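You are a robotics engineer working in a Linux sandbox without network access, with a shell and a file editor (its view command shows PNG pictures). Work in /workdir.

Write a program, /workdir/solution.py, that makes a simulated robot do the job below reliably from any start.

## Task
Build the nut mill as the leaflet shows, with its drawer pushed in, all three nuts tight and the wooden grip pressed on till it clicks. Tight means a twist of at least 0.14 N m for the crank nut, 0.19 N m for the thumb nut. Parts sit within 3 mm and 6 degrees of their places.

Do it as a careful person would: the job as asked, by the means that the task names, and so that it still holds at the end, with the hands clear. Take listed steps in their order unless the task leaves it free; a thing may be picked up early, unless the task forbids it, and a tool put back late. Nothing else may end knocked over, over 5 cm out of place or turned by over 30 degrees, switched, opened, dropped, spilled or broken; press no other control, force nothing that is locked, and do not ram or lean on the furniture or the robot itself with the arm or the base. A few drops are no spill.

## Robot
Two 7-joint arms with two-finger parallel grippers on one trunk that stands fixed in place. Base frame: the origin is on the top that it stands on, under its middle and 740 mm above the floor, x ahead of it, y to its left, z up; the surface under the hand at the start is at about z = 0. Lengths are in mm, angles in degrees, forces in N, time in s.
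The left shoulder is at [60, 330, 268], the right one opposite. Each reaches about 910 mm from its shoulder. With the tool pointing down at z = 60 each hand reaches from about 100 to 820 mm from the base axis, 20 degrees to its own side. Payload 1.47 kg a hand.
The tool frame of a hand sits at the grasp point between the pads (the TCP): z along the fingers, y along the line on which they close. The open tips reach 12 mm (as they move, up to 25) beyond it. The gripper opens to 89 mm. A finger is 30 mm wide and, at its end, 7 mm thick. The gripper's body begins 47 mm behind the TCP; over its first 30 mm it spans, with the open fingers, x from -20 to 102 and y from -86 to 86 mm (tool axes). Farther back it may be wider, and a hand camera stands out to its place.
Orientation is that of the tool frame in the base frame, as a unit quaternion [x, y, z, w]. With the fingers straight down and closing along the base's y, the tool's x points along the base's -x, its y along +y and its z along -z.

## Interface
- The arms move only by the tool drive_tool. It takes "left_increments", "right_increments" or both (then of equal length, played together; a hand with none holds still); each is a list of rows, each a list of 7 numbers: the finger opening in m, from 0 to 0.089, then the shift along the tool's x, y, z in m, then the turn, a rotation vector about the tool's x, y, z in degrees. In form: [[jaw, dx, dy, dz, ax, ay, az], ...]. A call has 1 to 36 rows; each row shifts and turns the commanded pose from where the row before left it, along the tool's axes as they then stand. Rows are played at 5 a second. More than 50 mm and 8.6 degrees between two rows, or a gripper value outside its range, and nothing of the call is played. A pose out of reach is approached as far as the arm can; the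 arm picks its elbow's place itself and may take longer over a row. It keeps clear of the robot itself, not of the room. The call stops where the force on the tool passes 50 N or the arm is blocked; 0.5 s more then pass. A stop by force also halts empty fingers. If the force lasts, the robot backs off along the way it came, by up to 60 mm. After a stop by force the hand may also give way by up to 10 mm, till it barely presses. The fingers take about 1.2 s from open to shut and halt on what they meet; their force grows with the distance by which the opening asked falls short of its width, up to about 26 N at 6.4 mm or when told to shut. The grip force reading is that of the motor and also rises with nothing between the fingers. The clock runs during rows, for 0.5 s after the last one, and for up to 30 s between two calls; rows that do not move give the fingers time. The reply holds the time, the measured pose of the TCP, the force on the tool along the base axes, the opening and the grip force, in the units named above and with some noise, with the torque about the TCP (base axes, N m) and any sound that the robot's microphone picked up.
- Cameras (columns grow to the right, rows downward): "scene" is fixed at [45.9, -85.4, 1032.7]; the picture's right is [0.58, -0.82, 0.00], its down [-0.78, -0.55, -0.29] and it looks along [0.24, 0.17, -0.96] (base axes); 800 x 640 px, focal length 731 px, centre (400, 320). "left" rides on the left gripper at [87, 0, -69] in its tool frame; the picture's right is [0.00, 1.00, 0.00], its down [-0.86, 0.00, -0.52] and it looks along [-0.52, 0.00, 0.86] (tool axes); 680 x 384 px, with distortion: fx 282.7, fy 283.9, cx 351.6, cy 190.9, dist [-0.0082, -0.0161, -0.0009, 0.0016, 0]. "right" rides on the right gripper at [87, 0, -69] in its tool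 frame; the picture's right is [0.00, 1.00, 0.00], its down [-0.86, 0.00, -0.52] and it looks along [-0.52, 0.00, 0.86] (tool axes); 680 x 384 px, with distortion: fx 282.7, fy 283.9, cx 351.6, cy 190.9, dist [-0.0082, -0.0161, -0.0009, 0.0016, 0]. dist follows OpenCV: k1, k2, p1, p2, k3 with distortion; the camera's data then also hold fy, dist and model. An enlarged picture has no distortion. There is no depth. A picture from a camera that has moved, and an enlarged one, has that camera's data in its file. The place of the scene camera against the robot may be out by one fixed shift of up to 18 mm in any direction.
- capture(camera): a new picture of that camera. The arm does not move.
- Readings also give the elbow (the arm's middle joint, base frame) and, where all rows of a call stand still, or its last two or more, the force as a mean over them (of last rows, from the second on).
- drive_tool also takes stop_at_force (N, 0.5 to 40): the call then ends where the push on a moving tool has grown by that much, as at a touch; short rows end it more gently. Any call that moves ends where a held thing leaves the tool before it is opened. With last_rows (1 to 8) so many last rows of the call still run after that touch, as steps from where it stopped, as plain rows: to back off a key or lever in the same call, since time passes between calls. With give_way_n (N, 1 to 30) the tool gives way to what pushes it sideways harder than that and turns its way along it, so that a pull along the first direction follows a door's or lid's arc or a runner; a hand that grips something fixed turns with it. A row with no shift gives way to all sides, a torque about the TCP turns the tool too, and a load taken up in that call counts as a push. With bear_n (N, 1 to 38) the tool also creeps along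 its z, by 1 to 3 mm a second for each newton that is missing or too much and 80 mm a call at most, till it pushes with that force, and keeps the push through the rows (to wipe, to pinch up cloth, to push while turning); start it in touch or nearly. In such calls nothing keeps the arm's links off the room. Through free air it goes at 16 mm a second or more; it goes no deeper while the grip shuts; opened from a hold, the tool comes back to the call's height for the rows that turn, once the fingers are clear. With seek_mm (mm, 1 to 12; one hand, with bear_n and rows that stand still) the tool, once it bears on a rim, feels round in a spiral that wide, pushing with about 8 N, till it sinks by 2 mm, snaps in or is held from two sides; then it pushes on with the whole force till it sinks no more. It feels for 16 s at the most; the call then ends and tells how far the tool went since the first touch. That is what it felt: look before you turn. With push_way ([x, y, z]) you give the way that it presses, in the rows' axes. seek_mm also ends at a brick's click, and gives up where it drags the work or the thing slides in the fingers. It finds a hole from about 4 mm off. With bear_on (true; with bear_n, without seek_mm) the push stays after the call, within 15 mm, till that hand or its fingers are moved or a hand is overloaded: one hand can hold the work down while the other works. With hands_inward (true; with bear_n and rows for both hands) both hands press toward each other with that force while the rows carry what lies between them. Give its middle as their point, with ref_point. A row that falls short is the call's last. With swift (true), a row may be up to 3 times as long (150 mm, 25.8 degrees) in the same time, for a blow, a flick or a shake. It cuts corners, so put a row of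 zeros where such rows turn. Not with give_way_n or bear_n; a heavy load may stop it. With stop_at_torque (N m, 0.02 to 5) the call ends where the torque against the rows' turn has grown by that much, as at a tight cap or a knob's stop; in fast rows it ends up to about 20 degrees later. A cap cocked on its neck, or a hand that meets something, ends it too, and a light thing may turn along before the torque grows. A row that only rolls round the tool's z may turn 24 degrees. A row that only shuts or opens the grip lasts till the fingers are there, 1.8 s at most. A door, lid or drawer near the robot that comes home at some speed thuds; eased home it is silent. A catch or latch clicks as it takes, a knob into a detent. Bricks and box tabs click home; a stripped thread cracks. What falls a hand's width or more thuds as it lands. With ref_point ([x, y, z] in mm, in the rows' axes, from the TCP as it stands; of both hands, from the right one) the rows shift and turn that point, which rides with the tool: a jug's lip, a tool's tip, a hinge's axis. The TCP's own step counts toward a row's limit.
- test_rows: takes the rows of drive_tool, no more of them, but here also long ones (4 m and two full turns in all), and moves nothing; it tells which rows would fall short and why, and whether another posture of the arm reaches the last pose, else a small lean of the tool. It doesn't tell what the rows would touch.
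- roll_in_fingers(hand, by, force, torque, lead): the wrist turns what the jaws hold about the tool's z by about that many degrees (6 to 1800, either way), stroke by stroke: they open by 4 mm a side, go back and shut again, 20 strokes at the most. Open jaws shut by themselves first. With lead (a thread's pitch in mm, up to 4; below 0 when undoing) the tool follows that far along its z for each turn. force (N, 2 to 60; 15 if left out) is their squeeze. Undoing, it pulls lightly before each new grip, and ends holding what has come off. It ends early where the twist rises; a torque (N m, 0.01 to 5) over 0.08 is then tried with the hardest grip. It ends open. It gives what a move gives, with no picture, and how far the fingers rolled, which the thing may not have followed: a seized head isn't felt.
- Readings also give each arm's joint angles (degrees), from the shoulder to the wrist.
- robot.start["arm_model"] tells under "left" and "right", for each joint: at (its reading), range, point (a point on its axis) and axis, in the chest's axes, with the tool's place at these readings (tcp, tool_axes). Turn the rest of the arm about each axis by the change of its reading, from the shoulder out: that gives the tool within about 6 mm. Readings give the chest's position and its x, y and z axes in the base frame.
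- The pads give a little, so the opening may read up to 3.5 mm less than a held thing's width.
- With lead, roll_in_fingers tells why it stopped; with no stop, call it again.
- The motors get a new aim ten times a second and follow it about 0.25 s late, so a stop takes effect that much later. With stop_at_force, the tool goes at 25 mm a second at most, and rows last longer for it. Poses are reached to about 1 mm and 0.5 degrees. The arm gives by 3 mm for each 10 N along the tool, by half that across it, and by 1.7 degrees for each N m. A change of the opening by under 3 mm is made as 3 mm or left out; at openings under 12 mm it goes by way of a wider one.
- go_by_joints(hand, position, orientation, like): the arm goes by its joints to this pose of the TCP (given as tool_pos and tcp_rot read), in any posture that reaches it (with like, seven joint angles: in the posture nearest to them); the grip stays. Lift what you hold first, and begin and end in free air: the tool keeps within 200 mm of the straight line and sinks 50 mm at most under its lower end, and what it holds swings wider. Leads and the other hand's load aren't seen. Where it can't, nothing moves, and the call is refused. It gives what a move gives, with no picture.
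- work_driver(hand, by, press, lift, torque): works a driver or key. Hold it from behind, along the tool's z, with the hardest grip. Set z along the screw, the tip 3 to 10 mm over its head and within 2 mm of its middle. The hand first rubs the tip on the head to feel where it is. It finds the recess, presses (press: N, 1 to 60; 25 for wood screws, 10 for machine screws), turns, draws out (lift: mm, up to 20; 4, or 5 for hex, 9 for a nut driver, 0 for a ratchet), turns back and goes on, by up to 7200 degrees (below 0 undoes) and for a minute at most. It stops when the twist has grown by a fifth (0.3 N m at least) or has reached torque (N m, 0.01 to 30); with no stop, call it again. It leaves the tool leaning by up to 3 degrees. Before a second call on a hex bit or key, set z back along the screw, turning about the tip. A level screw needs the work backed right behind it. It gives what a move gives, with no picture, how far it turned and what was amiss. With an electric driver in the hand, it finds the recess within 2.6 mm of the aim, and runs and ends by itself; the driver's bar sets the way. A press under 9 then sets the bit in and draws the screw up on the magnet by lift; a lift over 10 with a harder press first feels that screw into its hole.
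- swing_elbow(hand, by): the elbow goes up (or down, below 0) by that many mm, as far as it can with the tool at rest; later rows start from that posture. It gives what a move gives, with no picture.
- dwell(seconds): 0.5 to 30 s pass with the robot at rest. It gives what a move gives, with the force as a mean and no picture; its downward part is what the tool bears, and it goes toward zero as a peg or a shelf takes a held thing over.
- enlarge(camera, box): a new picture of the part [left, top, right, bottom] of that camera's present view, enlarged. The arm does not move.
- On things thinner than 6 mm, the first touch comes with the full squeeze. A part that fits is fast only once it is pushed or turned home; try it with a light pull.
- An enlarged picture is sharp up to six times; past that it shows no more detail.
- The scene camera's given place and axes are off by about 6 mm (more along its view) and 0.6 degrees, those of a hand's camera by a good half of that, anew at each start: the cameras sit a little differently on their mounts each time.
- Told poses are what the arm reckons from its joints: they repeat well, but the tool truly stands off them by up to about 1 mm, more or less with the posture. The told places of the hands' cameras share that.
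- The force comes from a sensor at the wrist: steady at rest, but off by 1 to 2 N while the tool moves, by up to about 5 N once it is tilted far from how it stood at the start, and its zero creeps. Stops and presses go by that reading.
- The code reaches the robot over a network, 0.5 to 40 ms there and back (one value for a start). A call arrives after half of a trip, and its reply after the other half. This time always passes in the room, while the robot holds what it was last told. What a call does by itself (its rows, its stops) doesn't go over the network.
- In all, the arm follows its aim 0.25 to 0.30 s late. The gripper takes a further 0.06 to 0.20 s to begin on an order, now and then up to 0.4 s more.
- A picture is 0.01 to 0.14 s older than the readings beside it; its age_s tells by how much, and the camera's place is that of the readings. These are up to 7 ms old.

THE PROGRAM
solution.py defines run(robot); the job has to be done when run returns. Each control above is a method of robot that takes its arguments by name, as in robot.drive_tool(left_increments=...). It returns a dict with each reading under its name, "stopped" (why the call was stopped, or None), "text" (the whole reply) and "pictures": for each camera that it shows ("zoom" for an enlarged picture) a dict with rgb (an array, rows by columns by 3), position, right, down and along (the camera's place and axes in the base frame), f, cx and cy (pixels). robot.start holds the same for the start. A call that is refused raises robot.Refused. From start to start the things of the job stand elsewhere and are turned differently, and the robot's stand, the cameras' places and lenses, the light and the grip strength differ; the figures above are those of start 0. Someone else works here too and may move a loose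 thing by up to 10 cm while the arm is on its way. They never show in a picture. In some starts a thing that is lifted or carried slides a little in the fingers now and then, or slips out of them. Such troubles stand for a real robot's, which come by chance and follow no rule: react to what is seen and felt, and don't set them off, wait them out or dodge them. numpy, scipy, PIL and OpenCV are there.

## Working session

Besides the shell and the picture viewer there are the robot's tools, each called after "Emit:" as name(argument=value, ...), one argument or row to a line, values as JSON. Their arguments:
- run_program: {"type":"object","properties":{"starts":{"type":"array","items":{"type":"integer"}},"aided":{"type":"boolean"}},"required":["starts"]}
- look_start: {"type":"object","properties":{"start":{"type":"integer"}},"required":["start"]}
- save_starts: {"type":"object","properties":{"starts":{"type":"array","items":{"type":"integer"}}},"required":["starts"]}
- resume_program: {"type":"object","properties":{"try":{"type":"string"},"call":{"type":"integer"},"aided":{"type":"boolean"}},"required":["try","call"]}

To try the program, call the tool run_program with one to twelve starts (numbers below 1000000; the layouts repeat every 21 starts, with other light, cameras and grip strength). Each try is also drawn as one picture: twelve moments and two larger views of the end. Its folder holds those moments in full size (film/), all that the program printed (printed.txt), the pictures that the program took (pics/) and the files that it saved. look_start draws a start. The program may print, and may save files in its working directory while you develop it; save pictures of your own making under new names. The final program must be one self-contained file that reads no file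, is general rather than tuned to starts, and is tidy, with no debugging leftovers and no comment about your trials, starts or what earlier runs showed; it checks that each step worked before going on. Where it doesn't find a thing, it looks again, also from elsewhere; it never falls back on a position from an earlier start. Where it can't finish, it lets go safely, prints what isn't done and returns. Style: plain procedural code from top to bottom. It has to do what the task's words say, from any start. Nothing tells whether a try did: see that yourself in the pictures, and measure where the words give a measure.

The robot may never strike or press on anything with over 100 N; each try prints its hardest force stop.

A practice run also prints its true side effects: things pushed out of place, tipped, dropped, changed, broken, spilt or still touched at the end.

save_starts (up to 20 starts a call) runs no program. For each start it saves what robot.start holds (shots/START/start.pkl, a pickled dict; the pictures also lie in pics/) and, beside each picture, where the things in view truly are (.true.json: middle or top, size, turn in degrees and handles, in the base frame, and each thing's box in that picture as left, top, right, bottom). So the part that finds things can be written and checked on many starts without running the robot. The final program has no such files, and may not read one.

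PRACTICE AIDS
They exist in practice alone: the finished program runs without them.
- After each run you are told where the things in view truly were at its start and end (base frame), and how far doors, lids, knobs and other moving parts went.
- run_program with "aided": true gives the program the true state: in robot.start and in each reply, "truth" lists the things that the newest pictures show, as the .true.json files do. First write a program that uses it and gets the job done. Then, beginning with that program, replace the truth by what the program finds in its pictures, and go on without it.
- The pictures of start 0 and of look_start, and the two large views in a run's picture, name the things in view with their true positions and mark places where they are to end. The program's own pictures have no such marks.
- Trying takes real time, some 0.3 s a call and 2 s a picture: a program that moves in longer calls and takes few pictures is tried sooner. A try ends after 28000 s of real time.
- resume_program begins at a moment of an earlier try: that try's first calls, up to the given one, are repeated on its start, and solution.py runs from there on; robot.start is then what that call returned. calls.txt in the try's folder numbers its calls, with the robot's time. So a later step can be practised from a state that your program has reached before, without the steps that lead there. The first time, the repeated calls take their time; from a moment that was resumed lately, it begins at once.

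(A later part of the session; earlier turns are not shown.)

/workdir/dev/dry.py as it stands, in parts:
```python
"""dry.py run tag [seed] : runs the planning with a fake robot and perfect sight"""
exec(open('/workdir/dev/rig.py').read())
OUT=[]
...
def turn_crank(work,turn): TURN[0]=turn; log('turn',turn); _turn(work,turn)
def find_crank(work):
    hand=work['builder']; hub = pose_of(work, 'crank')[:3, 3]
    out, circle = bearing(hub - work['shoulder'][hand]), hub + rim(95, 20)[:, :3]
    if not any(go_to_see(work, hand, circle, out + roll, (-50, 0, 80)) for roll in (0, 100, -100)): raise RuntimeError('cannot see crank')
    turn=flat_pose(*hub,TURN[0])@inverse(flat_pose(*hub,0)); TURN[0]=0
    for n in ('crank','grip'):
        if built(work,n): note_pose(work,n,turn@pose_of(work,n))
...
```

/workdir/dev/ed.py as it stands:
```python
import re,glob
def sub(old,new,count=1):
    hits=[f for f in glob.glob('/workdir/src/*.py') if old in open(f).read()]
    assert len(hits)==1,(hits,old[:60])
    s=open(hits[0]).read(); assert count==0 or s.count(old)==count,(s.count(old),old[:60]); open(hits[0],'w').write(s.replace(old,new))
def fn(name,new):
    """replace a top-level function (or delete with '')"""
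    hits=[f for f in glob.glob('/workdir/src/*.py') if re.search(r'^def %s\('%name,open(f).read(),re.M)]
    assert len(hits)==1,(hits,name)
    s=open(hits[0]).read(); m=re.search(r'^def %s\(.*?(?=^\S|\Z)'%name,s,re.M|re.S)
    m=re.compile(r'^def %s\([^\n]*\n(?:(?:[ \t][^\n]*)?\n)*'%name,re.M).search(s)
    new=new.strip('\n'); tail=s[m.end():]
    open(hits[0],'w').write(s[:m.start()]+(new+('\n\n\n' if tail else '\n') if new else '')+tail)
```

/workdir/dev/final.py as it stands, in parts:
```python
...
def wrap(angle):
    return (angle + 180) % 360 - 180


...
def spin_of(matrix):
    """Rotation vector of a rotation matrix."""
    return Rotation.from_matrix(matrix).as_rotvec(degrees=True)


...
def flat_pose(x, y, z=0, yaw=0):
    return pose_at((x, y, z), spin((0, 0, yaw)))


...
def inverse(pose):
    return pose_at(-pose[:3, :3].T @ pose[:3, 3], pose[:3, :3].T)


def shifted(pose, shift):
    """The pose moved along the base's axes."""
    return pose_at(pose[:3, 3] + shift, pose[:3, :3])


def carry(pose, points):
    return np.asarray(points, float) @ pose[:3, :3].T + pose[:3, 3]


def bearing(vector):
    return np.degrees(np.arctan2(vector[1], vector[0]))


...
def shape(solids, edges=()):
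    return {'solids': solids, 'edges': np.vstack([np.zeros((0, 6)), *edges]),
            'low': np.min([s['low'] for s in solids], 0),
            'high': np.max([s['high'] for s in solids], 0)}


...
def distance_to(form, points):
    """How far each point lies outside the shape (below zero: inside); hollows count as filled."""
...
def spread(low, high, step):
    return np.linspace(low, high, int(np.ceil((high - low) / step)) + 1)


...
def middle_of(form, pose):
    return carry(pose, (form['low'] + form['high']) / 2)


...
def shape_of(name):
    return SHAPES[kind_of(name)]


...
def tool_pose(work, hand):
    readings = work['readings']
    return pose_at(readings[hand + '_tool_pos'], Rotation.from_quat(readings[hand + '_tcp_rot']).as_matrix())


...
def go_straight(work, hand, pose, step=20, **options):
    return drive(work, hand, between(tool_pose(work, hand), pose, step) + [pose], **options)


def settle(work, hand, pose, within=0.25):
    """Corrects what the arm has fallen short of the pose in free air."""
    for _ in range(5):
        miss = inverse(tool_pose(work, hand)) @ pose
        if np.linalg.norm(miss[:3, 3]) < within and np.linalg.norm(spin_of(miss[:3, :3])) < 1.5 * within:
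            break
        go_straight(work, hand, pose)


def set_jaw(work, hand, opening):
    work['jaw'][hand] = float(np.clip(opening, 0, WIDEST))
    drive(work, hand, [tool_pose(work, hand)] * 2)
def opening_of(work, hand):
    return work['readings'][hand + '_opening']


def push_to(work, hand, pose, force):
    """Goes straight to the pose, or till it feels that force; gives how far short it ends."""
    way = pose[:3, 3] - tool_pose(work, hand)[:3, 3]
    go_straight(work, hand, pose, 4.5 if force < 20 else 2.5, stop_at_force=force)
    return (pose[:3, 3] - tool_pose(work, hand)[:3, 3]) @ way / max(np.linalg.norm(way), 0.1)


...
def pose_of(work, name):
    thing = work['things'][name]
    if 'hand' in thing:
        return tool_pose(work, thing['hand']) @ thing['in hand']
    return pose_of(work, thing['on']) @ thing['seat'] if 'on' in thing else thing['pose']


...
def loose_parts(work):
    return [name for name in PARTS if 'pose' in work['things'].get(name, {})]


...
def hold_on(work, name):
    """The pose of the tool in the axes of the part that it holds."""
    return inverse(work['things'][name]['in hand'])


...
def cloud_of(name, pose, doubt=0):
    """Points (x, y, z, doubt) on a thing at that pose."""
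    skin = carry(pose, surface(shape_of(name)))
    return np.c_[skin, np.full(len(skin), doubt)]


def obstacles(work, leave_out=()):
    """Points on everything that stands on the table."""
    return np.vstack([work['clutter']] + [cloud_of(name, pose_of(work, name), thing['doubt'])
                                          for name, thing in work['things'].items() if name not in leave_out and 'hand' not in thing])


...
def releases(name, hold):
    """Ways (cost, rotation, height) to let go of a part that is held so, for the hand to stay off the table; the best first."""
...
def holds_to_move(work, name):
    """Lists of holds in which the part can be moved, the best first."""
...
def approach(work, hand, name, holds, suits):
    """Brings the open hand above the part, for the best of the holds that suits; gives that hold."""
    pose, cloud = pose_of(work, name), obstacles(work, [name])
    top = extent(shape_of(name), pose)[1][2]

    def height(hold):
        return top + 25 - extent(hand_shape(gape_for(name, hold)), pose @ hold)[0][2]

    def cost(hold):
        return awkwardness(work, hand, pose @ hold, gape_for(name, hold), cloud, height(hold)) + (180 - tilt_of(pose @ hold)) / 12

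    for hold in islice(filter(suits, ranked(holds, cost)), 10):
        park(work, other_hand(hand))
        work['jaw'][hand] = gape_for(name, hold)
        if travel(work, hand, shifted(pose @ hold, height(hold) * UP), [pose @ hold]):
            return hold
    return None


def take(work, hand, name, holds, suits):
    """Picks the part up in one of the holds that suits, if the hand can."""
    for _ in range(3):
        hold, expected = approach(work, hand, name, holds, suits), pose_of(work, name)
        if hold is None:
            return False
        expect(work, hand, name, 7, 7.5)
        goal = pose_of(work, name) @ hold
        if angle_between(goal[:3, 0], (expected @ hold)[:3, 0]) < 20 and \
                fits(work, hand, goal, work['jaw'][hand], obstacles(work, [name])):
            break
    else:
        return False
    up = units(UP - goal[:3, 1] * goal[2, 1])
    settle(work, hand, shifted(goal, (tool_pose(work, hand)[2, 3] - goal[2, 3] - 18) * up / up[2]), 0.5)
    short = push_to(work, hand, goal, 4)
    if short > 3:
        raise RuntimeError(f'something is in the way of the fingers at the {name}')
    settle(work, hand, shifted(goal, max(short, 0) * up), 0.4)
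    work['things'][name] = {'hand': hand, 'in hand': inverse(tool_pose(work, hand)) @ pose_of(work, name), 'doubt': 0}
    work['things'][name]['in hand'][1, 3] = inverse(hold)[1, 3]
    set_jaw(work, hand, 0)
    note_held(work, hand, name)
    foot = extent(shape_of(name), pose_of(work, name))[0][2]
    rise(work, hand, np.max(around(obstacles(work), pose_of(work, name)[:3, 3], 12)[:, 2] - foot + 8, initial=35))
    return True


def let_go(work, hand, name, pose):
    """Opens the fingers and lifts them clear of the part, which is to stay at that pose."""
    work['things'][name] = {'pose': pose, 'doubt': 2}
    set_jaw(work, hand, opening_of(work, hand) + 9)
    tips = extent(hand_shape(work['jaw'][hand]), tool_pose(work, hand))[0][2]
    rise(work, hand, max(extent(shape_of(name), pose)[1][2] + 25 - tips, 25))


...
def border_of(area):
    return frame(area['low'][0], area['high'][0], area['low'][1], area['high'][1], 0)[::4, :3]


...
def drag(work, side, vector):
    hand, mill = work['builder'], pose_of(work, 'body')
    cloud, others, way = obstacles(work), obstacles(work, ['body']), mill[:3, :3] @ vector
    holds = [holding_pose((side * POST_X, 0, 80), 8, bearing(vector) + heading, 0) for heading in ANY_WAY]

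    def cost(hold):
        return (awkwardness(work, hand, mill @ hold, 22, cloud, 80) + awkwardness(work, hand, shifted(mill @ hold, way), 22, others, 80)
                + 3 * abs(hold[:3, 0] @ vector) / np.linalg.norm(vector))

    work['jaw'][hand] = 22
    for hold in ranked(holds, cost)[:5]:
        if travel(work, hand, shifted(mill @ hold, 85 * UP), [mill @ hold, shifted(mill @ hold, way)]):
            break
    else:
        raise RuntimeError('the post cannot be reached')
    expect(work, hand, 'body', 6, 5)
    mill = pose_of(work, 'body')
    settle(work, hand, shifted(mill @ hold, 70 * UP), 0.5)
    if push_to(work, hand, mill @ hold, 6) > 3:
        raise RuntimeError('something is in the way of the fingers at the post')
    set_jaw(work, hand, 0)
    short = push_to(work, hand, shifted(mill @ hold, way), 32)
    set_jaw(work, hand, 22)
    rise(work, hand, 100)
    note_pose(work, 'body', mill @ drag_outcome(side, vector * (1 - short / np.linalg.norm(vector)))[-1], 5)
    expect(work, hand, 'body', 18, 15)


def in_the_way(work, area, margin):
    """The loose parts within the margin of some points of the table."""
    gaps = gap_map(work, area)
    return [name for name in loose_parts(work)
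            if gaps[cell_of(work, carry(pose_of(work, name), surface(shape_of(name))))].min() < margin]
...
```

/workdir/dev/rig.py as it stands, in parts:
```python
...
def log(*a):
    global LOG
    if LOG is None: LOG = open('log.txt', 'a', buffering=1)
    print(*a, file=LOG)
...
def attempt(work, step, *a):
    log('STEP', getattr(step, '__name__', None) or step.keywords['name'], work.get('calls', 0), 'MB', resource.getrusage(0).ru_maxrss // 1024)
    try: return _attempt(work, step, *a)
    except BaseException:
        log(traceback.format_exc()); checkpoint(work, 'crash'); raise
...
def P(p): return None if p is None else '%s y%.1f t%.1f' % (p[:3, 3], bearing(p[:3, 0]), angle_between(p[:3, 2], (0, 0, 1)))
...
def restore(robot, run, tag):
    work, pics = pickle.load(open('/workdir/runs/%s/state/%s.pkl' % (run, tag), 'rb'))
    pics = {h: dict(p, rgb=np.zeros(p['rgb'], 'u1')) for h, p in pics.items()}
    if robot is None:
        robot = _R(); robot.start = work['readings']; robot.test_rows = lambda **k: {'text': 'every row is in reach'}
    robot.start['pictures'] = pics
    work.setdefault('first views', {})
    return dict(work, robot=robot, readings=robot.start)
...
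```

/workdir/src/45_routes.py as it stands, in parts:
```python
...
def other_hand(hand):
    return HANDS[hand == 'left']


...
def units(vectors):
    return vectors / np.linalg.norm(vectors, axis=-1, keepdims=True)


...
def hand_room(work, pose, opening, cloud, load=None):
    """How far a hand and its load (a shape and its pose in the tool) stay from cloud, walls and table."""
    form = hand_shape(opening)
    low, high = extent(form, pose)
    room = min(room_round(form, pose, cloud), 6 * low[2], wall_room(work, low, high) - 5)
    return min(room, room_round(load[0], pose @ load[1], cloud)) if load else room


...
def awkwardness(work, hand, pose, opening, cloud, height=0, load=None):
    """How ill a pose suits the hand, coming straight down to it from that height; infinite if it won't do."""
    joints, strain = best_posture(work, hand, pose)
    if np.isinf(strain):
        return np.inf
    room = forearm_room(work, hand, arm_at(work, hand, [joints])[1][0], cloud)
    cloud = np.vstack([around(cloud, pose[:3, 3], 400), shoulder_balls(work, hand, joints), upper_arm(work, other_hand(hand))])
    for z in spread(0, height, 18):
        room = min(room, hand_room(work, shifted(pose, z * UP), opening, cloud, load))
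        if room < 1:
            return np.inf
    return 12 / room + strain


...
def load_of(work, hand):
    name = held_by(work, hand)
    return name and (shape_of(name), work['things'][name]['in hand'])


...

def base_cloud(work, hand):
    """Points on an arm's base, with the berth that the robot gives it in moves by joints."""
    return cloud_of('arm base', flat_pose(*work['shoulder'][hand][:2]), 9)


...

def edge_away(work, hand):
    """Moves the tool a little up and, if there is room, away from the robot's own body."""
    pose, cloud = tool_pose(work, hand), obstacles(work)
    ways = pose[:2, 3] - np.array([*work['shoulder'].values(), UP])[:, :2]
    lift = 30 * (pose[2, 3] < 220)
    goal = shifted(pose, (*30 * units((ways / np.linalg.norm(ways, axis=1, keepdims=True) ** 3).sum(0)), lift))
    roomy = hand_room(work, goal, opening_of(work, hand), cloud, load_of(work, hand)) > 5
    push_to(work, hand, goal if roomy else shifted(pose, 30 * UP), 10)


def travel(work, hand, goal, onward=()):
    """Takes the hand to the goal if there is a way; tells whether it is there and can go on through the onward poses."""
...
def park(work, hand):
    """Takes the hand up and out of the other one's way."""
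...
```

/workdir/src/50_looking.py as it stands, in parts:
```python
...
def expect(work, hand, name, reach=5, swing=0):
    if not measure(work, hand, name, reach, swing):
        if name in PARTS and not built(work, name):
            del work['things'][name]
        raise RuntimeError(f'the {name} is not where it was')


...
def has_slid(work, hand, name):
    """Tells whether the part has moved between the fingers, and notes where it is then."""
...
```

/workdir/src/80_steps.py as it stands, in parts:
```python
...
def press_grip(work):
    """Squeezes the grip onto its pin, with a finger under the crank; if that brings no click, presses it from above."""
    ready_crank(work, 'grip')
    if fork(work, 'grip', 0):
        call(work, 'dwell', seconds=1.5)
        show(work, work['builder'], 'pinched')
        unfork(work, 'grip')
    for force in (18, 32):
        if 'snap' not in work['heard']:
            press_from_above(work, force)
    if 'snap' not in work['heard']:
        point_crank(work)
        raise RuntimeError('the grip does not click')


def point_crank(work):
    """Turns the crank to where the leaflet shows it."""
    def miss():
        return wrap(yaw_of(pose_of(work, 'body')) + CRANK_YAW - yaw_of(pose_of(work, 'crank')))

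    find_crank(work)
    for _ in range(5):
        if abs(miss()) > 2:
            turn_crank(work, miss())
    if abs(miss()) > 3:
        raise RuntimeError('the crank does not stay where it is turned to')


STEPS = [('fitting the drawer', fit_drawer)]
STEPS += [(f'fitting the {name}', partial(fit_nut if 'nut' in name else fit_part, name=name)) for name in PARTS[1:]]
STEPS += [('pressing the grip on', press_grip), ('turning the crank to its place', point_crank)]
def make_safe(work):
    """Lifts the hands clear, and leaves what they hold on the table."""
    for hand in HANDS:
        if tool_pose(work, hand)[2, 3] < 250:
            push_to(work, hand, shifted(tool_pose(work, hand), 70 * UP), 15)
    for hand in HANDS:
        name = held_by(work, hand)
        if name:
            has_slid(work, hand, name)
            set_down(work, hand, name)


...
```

```bash
cd /workdir; cp -r src dev/src_1700; cat > /tmp/e1.py <<'EOF'
import sys; sys.path.insert(0,'/workdir/dev')
from ed import *
sub('''def obstacles(work, leave_out=()):
    """Points on everything that stands on the table."""
    return np.vstack([work['clutter']] + [cloud_of(name, pose_of(work, name), thing['doubt'])
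                                          for name, thing in work['things'].items() if name not in leave_out and 'hand' not in thing])''',
'''def guard_of(work, hand):
    """The ball (x, y, z, radius) at an arm's base that the robot keeps its hands out of."""
    return np.append(work['shoulder'][hand][:2] + (16.5, 0), (55, 69))


def obstacles(work, leave_out=()):
    """Points on everything that stands on the table."""
    clouds = [cloud_of(name, pose_of(work, name), thing['doubt'])
              for name, thing in work['things'].items() if name not in leave_out and 'hand' not in thing]
    return np.vstack([work['clutter'], *clouds, *(guard_of(work, hand) for hand in HANDS)])''')
fn('base_cloud','''def base_cloud(work, hand):
    """Points on an arm's base, with the berth that the robot gives it in moves by joints."""
    return np.vstack([cloud_of('arm base', flat_pose(*work['shoulder'][hand][:2])), guard_of(work, hand)]) + (0, 0, 0, 9)
''')
fn('settle','''def settle(work, hand, pose, within=0.25):
    """Corrects what the arm has fallen short of the pose in free air, as long as it gets on."""
    before = np.inf
    for _ in range(5):
        miss = inverse(tool_pose(work, hand)) @ pose
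        error = max(np.linalg.norm(miss[:3, 3]), np.linalg.norm(spin_of(miss[:3, :3])) / 1.5)
        if error < within or error > max(0.7 * before, 2):
            break
        go_straight(work, hand, pose)
        before = error
''')
fn('rise','''def way_out(work, pose):
    """How the tool leaves a pose for each mm that it rises; beside an arm's base it also backs off."""
    out = min(((pose[:3, 3] - shoulder) * (1, 1, 0) for shoulder in work['shoulder'].values()), key=np.linalg.norm)
    ahead, distance = np.cross(UP, pose[:3, 1]), np.linalg.norm(out)
    return UP + 0.7 * ahead * (ahead @ out) / distance if distance < 128 else UP


def rise(work, hand, height):
    pose = tool_pose(work, hand)
    go_straight(work, hand, shifted(pose, height * way_out(work, pose)), 12)
''')
sub('''"""How ill a pose suits the hand, coming straight down to it from that height; infinite if it won't do."""''','''"""How ill a pose suits the hand, coming down to it from that height; infinite if it won't do."""''')
sub('''    for z in spread(0, height, 18):
        room = min(room, hand_room(work, shifted(pose, z * UP), opening, cloud, load))''','''    for shift in np.outer(spread(0, height, 18), way_out(work, pose)):
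        room = min(room, hand_room(work, shifted(pose, shift), opening, cloud, load))''')
sub('''shifted(pose @ hold, height(hold) * UP), [pose @ hold]):''','''shifted(pose @ hold, height(hold) * way_out(work, pose @ hold)), [pose @ hold]):''')
sub('''    up = units(UP - goal[:3, 1] * goal[2, 1])
''','''    up = units(way_out(work, goal) - goal[:3, 1] * goal[2, 1])
''')
sub('''            push_to(work, hand, shifted(tool_pose(work, hand), 70 * UP), 15)''','''            push_to(work, hand, shifted(tool_pose(work, hand), 70 * way_out(work, tool_pose(work, hand))), 15)''')
fn('edge_away','''def edge_away(work, hand):
    """Moves the tool a little away from the robot's own body, backward or up, as room and the robot allow."""
    pose, cloud = tool_pose(work, hand), obstacles(work)
    ways = (pose[:3, 3] - np.array([*work['shoulder'].values(), UP])) * (1, 1, 0)
    out = units((ways / np.linalg.norm(ways, axis=1, keepdims=True) ** 3).sum(0))
    goals = [shifted(pose, 30 * way) for way in (out + UP * (pose[2, 3] < 220), out, -pose[:3, 2])]
    goals = [goal for goal in goals if hand_room(work, goal, opening_of(work, hand), cloud, load_of(work, hand)) > 5]
    for goal in [*goals, shifted(pose, 30 * UP)]:
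        if push_to(work, hand, goal, 10) < 15:
            return
''')
sub('''shifted(mill @ hold, way), 32)''','''shifted(mill @ hold, way), 25)''')
sub('''    expect(work, hand, 'body', 18, 15)
''','''    expect(work, hand, 'body', 18, 15)
    if short > 32:
        # Whatever holds the mill back counts as an obstacle ahead of it.
        ahead = border_of(PLINTH) + 12 * units(vector)
        ahead = carry(pose_of(work, 'body'), ahead[distance_to(shape([PLINTH]), ahead) > 7])
        work['clutter'] = np.vstack([work['clutter'], np.c_[ahead, np.zeros(len(ahead))]])
''')
fn('point_crank','''def point_crank(work):
    """Turns the crank to where the leaflet shows it, and on by as much as its play swallows."""
    def miss():
        return wrap(CRANK_YAW - bearing(carry(work['things']['crank']['seat'], (CRANK_THROW, 0, 0))))

    find_crank(work)
    play = 1.5
    for _ in range(6):
        side = np.sign(miss())
        if abs(miss()) > 1.5:
            turn_crank(work, miss() + side * play)
            play = np.clip(play + side * miss() / 2, 0, 6)
    if abs(miss()) > 4:
        raise RuntimeError('the crank does not stay where it is turned to')
''')
EOF
python /tmp/e1.py; python dev/lint.py; grep -n "def spread" -A4 src/*.py
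time python dev/dry.py 044_start95 fresh & python dev/dry.py 044_start86 fresh; wait; grep -n "collar" dev/dry/044_start95.txt dev/dry/044_start86.txt | cut -c1-200
```

```text
unused [] dups set() lines 2860
src/20_shapes.py:104:def spread(low, high, step):
src/20_shapes.py-105-    return np.linspace(low, high, int(np.ceil((high - low) / step)) + 1)
src/20_shapes.py-106-
src/20_shapes.py-107-
src/20_shapes.py-108-def surface(form):
At 513 s: the grip does not click.
044_start95 OK missing [] sim 570 cpu 63 moved ['bush', 'ring', 'thumb', 'thumb', 'collar', 'crank'] drags 0 noroute 4 slow [] ['   WALL guard [20.1 18.2 16.5 14.8 13.2 11.7 10.2  8.8  7.5  6.2  5.   3.8  2.7  1.7  0.7 ']
044_start86 OK missing [] sim 475 cpu 65 moved ['grip', 'collar', 'crank'] drags 0 noroute 1 slow ['drawer 24'] []
dev/dry/044_start95.txt:60:STEP collar 423 MB 102
dev/dry/044_start95.txt:61:#442 gripped collar t341 [ 106.8 -243.2   29.9] h-105 F 0 op 27.509686679520847 cpu42
dev/dry/044_start95.txt:62:#447 set down collar short -4.0 [ 220. -125.    0.] y25.0 t0.0 t346 [ 218.  -113.6   25.9] h-80 F 0 op 27.509686679520847 cpu43
dev/dry/044_start95.txt:63:#458 gripped collar t357 [ 220.  -125.    27.7] h-65 F 0 op 27.60000000000001 cpu44
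dev/dry/044_start95.txt:65:#465 down collar short -2.0 t364 [399.3  72.4 169.7] h-34 F 0 op 27.60000000000001 cpu45
dev/dry/044_start86.txt:54:STEP collar 487 MB 101
dev/dry/044_start86.txt:55:#499 gripped collar t304 [108.2 240.6  27.3] h105 F 0 op 27.592183533530346 cpu49
dev/dry/044_start86.txt:56:#510 set down collar short -4.0 [245. 515.   0.] y175.0 t0.0 t318 [242.2 531.   23.3] h-80 F 0 op 27.592183533530346 cpu51
dev/dry/044_start86.txt:57:#521 gripped collar t331 [245.  515.   27.7] h40 F 0 op 27.597185987060364 cpu52
dev/dry/044_start86.txt:59:#528 down collar short -2.0 t338 [389.4 448.6 169.7] h27 F 0 op 27.597185987060364 cpu53
real	1m5.338s
user	1m2.257s
sys	0m0.415s
```

```bash
cd /workdir; sed -n '/STEP press_grip/,$p' dev/dry/044_start95.txt | cut -c1-200 | head -20
cat > solution.py <<'EOF'
exec(open('/workdir/dev/rig.py').read())
def run(robot):
    n = os.getcwd().split('start')[-1]
    work = restore(robot, '044_start' + n, 'fresh')
    for k in ('searched', 'forked'): work.setdefault(k, {})
    work.setdefault('tried', set()); work.setdefault('mishaps', [])
    for b in ('arm base 1', 'arm base 2'): work['things'][b]['doubt'] = 2
    near = lambda name: min(np.linalg.norm((middle_of(shape_of(name), pose_of(work, name)) - s)[:2]) for s in work['shoulder'].values())
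    name = min(loose_parts(work), key=near)
    log('PART', name, P(pose_of(work, name)), near(name))
    used = []
    def once(work):
        for holds in holds_to_move(work, name):
            for hand in (work['builder'], other_hand(work['builder'])):
                def suits(hold):
                    return releases(name, hold) and not any(h == hand and np.abs(o - hold).max() < 0.01 for h, o in used)
                if take(work, hand, name, holds, suits):
                    used.append((hand, min(holds, key=lambda o: np.abs((o - hold_on(work, name)) * (1, 1, 1, 0.02)).sum())))
                    log('TAKEN', hand, P(tool_pose(work, hand)), 'near %.0f' % near(name), 'slid', has_slid(work, hand, name))
                    push_to(work, hand, GOAL[0], 4)
                    let_go(work, hand, name, pose_of(work, name))
                    park(work, hand)
                    return
        log('NONE')
    for i in range(5):
        if not attempt(work, once): attempt(work, make_safe)
    attempt(work, move_aside, name)
    for hand in HANDS: attempt(work, park, hand)
GOAL = [None]; _nh = note_held
def note_held(work, hand, name):
    GOAL[0] = tool_pose(work, hand); _nh(work, hand, name)
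EOF
```

```text
STEP press_grip 559 MB 105
   no route left [293.7 -18.1 181.5] y-49.4 t90.0
   no route left [293.7 -18.1 181.5] y130.6 t90.0
#565 pressed t491 [341.5  22.9 201. ] h-45 F 0 op 0.0 cpu56
#569 pressed t499 [341.5  22.9 187. ] h-45 F 0 op 0.0 cpu56
turn -16.49999998962147
#578 turned -16 t510 [329.9  41.3 214.7] h-45 F 0 op 0.0 cpu57
MISHAP the grip does not click
STEP make_safe 581 MB 105
STEP press_grip 581 MB 105
turn -160
#588 turned -160 t528 [453.9 125.2 214.7] h-30 F 0 op 0.0 cpu60
#600 fork short 0.0 t542 [460.5 136.4 181.5] h149 F 0 op 66.0 cpu60
   #602 dwell: heard: snap
#602 pinched t543 [460.5 136.4 181.5] h149 F 0 op 0.0 cpu60
   no route left [320. 560. 300.] y40.0 t180.0
STEP point_crank 607 MB 105
turn 162.99999997786705
#615 turned 163 t565 [331.6  37.8 214.7] h-30 F 0 op 0.0 cpu62
STEP park 618 MB 105
```

Emit:
run_program(
  starts=[86,95,98,99,100],
  aided=true,
)

```text
start 86: the program ran to its end; ended at 310 s after 193 calls; force stops 0; side effects: none; picture: runs/056_start86/film.png
truly, at the start (base frame, mm): mill body middle [390.0, 449.0, 73.0], turned -78.0 degrees; meal drawer middle [242.0, 536.0, 19.0], turned -179.0 degrees; burr ring middle [194.0, 783.0, 12.0], turned -106.0 degrees; cone shaft middle [486.0, 212.0, 73.0], turned -91.0 degrees; brass hopper middle [346.0, 685.0, 26.0], turned 55.0 degrees; bridge bar middle [441.0, 213.0, 23.0], turned -91.0 degrees; nylon bush middle [378.0, 576.0, 5.0], turned -120.0 degrees; crank arm middle [305.0, 233.0, 16.0], turned 101.0 degrees; long spacer middle [459.0, 595.0, 30.0], turned 102.0 degrees; long spacer middle [396.0, 844.0, 30.0], turned 60.0 degrees; wooden grip middle [259.0, 385.0, 12.0], turned -41.0 degrees; crank nut middle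 [192.0, 398.0, 9.0], turned -15.0 degrees; thumb nut middle [512.0, 350.0, 9.0], turned -72.0 degrees; thumb nut middle [289.0, 138.0, 9.0], turned 50.0 degrees; kulfi mould middle [321.0, 26.0, 43.0], turned 90.0 degrees; six-hole deck middle [468.0, 15.0, 11.0], turned -90.0 degrees
truly, at the end (base frame, mm): mill body middle [390.0, 449.0, 73.0], turned -78.0 degrees; meal drawer middle [242.0, 536.0, 19.0], turned -179.0 degrees; burr ring middle [194.0, 783.0, 12.0], turned -106.0 degrees; cone shaft middle [486.0, 212.0, 73.0], turned -91.0 degrees; brass hopper middle [346.0, 685.0, 26.0], turned 55.0 degrees; bridge bar middle [441.0, 213.0, 23.0], turned -91.0 degrees; nylon bush middle [378.0, 576.0, 5.0], turned -120.0 degrees; knurled collar middle [189.0, 103.0, 8.0], turned -69.0 degrees; crank arm middle [305.0, 233.0, 16.0], turned 101.0 degrees; long spacer middle [459.0, 595.0, 30.0], turned 102.0 degrees; long spacer middle [396.0, 844.0, 30.0], turned 60.0 degrees; wooden grip middle [259.0, 385.0, 12.0], turned -41.0 degrees; crank nut middle [192.0, 398.0, 9.0], turned -15.0 degrees; thumb nut middle [512.0, 350.0, 9.0], turned -72.0 degrees; thumb nut middle [289.0, 138.0, 9.0], turned 50.0 degrees; bamboo stick middle [428.0, -505.0, 74.0], turned 90.0 degrees

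start 95: the program ran to its end; ended at 316 s after 207 calls; force stops 0; side effects: none; picture: runs/056_start95/film.png
truly, at the start (base frame, mm): mill body middle [400.0, 72.0, 73.0], turned -109.0 degrees; meal drawer middle [287.0, -100.0, 19.0], turned -86.0 degrees; burr ring middle [95.0, 227.0, 12.0], turned -2.0 degrees; cone shaft middle [481.0, -166.0, 73.0], turned -84.0 degrees; brass hopper middle [490.0, 270.0, 26.0], turned 4.0 degrees; bridge bar middle [436.0, -171.0, 23.0], turned -84.0 degrees; nylon bush middle [283.0, 182.0, 5.0], turned -1.0 degrees; knurled collar middle [104.0, -255.0, 8.0], turned -91.0 degrees; crank arm middle [169.0, -257.0, 16.0], turned -106.0 degrees; long spacer middle [416.0, 225.0, 30.0], turned 175.0 degrees; long spacer middle [421.0, 389.0, 30.0], turned -123.0 degrees; wooden grip middle [286.0, -214.0, 12.0], turned 130.0 degrees; crank nut middle [149.0, -151.0, 9.0], turned 162.0 degrees; thumb nut middle [212.0, 258.0, 9.0], turned -155.0 degrees; thumb nut middle [564.0, -199.0, 9.0], turned -168.0 degrees; parts board middle [439.0, -170.0, 9.0], turned -84.0 degrees
truly, at the end (base frame, mm): mill body middle [400.0, 72.0, 73.0], turned -109.0 degrees; meal drawer middle [287.0, -100.0, 19.0], turned -86.0 degrees; burr ring middle [95.0, 227.0, 12.0], turned -2.0 degrees; cone shaft middle [481.0, -166.0, 73.0], turned -84.0 degrees; brass hopper middle [490.0, 270.0, 26.0], turned 4.0 degrees; bridge bar middle [436.0, -171.0, 23.0], turned -84.0 degrees; nylon bush middle [283.0, 182.0, 5.0], turned -1.0 degrees; knurled collar middle [190.0, -60.0, 8.0], turned -60.0 degrees; crank arm middle [169.0, -257.0, 16.0], turned -106.0 degrees; long spacer middle [416.0, 225.0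, 30.0], turned 175.0 degrees; long spacer middle [421.0, 389.0, 30.0], turned -123.0 degrees; wooden grip middle [286.0, -214.0, 12.0], turned 130.0 degrees; crank nut middle [149.0, -151.0, 9.0], turned 162.0 degrees; thumb nut middle [212.0, 258.0, 9.0], turned -155.0 degrees; thumb nut middle [564.0, -199.0, 9.0], turned -168.0 degrees; kulfi mould middle [321.0, -530.0, 43.0], turned 90.0 degrees

start 98: the program ran to its end; ended at 227 s after 159 calls; force stops 0; side effects: none; picture: runs/056_start98/film.png
truly, at the start (base frame, mm): mill body middle [275.0, 472.0, 73.0], turned -172.0 degrees; meal drawer middle [174.0, 698.0, 19.0], turned 88.0 degrees; burr ring middle [219.0, 836.0, 12.0], turned -99.0 degrees; cone shaft middle [440.0, 285.0, 73.0], turned -90.0 degrees; brass hopper middle [374.0, 683.0, 26.0], turned 92.0 degrees; bridge bar middle [395.0, 285.0, 23.0], turned -90.0 degrees; nylon bush middle [282.0, 660.0, 5.0], turned 22.0 degrees; knurled collar middle [259.0, 278.0, 8.0], turned 159.0 degrees; crank arm middle [330.0, 123.0, 18.0], turned 82.0 degrees; long spacer middle [375.0, 765.0, 30.0], turned -74.0 degrees; long spacer middle [287.0, 577.0, 30.0], turned -6.0 degrees; wooden grip middle [75.0, 431.0, 12.0], turned 98.0 degrees; crank nut middle [170.0, 161.0, 9.0], turned -20.0 degrees; thumb nut middle [124.0, 483.0, 9.0], turned 136.0 degrees; thumb nut middle [283.0, 193.0, 9.0], turned 178.0 degrees; kulfi mould middle [271.0, 76.0, 43.0], turned 90.0 degrees
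truly, at the end (base frame, mm): mill body middle [275.0, 472.0, 73.0], turned -172.0 degrees; meal drawer middle [174.0, 698.0, 19.0], turned 88.0 degrees; burr ring middle [219.0, 836.0, 12.0], turned -99.0 degrees; cone shaft middle [440.0, 285.0, 73.0], turned -90.0 degrees; brass hopper middle [374.0, 683.0, 26.0], turned 92.0 degrees; bridge bar middle [395.0, 285.0, 23.0], turned -90.0 degrees; nylon bush middle [282.0, 660.0, 5.0], turned 22.0 degrees; knurled collar middle [259.0, 278.0, 8.0], turned 159.0 degrees; crank arm middle [330.0, 123.0, 18.0], turned 82.0 degrees; long spacer middle [375.0, 765.0, 30.0], turned -74.0 degrees; long spacer middle [287.0, 577.0, 30.0], turned -6.0 degrees; wooden grip middle [191.0, 592.0, 12.0], turned -43.0 degrees; crank nut middle [170.0, 161.0, 9.0], turned -20.0 degrees; thumb nut middle [124.0, 483.0, 9.0], turned 136.0 degrees; thumb nut middle [283.0, 193.0, 9.0], turned 178.0 degrees; bamboo stick middle [378.0, -455.0, 74.0], turned 90.0 degrees

start 99: the program ran to its end; ended at 304 s after 205 calls; force stops 0; side effects: none; picture: runs/056_start99/film.png
truly, at the start (base frame, mm): mill body middle [328.0, 438.0, 73.0], turned -75.0 degrees; meal drawer middle [254.0, 662.0, 19.0], turned 2.0 degrees; burr ring middle [478.0, 581.0, 12.0], turned 134.0 degrees; cone shaft middle [490.0, 235.0, 73.0], turned -90.0 degrees; brass hopper middle [381.0, 772.0, 26.0], turned 21.0 degrees; bridge bar middle [445.0, 235.0, 23.0], turned -90.0 degrees; nylon bush middle [345.0, 196.0, 5.0], turned -2.0 degrees; knurled collar middle [460.0, 394.0, 8.0], turned -91.0 degrees; crank arm middle [178.0, 422.0, 16.0], turned -151.0 degrees; long spacer middle [485.0, 647.0, 30.0],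 turned 37.0 degrees; long spacer middle [476.0, 488.0, 30.0], turned 63.0 degrees; crank nut middle [162.0, 123.0, 9.0], turned 168.0 degrees; thumb nut middle [378.0, 660.0, 9.0], turned -112.0 degrees; thumb nut middle [612.0, 152.0, 9.0], turned 136.0 degrees; kulfi mould middle [321.0, 26.0, 43.0], turned 90.0 degrees; kulfi mould middle [321.0, -52.0, 43.0], turned 90.0 degrees
truly, at the end (base frame, mm): mill body middle [328.0, 438.0, 73.0], turned -75.0 degrees; meal drawer middle [254.0, 662.0, 19.0], turned 2.0 degrees; burr ring middle [478.0, 581.0, 12.0], turned 134.0 degrees; cone shaft middle [490.0, 235.0, 73.0], turned -90.0 degrees; brass hopper middle [381.0, 772.0, 26.0], turned 21.0 degrees; bridge bar middle [445.0, 235.0, 23.0], turned -90.0 degrees; nylon bush middle [345.0, 196.0, 5.0], turned -2.0 degrees; knurled collar middle [460.0, 394.0, 8.0], turned -91.0 degrees; crank arm middle [178.0, 422.0, 16.0], turned -151.0 degrees; long spacer middle [485.0, 647.0, 30.0], turned 37.0 degrees; long spacer middle [476.0, 488.0, 30.0], turned 63.0 degrees; wooden grip middle [231.0, 131.0, 12.0], turned -149.0 degrees; crank nut middle [162.0, 123.0, 9.0], turned 168.0 degrees; thumb nut middle [378.0, 660.0, 9.0], turned -112.0 degrees; thumb nut middle [612.0, 152.0, 9.0], turned 136.0 degrees; bamboo stick middle [428.0, -505.0, 74.0], turned 90.0 degrees

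start 100: the program ran to its end; ended at 212 s after 155 calls; force stops 0; side effects: none; picture: runs/056_start100/film.png
truly, at the start (base frame, mm): mill body middle [412.0, 319.0, 73.0], turned 113.0 degrees; meal drawer middle [187.0, 397.0, 19.0], turned 91.0 degrees; burr ring middle [281.0, 156.0, 12.0], turned -38.0 degrees; cone shaft middle [478.0, 44.0, 73.0], turned -97.0 degrees; brass hopper middle [588.0, 586.0, 26.0], turned 101.0 degrees; bridge bar middle [433.0, 49.0, 23.0], turned -97.0 degrees; nylon bush middle [129.0, 195.0, 5.0], turned -154.0 degrees; knurled collar middle [599.0, -17.0, 8.0], turned -87.0 degrees; crank arm middle [481.0, -61.0, 16.0], turned 177.0 degrees; long spacer middle [474.0, 497.0, 30.0], turned 144.0 degrees; long spacer middle [459.0, 563.0, 30.0], turned -17.0 degrees; wooden grip middle [218.0, -61.0, 12.0], turned 119.0 degrees; crank nut middle [246.0, 229.0, 9.0], turned -65.0 degrees; thumb nut middle [109.0, 250.0, 9.0], turned -46.0 degrees; thumb nut middle [189.0, 303.0, 9.0], turned 152.0 degrees; kulfi mould middle [321.0, -330.0, 43.0], turned 90.0 degrees
truly, at the end (base frame, mm): mill body middle [412.0, 319.0, 73.0], turned 113.0 degrees; meal drawer middle [187.0, 397.0, 19.0], turned 91.0 degrees; burr ring middle [281.0, 156.0, 12.0], turned -38.0 degrees; cone shaft middle [478.0, 44.0, 73.0], turned -97.0 degrees; brass hopper middle [588.0, 586.0, 26.0], turned 101.0 degrees; bridge bar middle [433.0, 49.0, 23.0], turned -97.0 degrees; nylon bush middle [129.0, 195.0, 5.0], turned -154.0 degrees; knurled collar middle [599.0, -17.0, 8.0], turned -87.0 degrees; crank arm middle [481.0, -61.0, 16.0], turned 177.0 degrees; long spacer middle [474.0, 497.0, 30.0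], turned 144.0 degrees; long spacer middle [459.0, 563.0, 30.0], turned -17.0 degrees; crank nut middle [246.0, 229.0, 9.0], turned -65.0 degrees; thumb nut middle [199.0, 109.0, 9.0], turned -51.0 degrees; thumb nut middle [189.0, 303.0, 9.0], turned 152.0 degrees; kulfi stand base middle [378.0, -480.0, 44.0], turned -90.0 degrees; kulfi mould middle [321.0, -330.0, 43.0], turned 90.0 degrees
```

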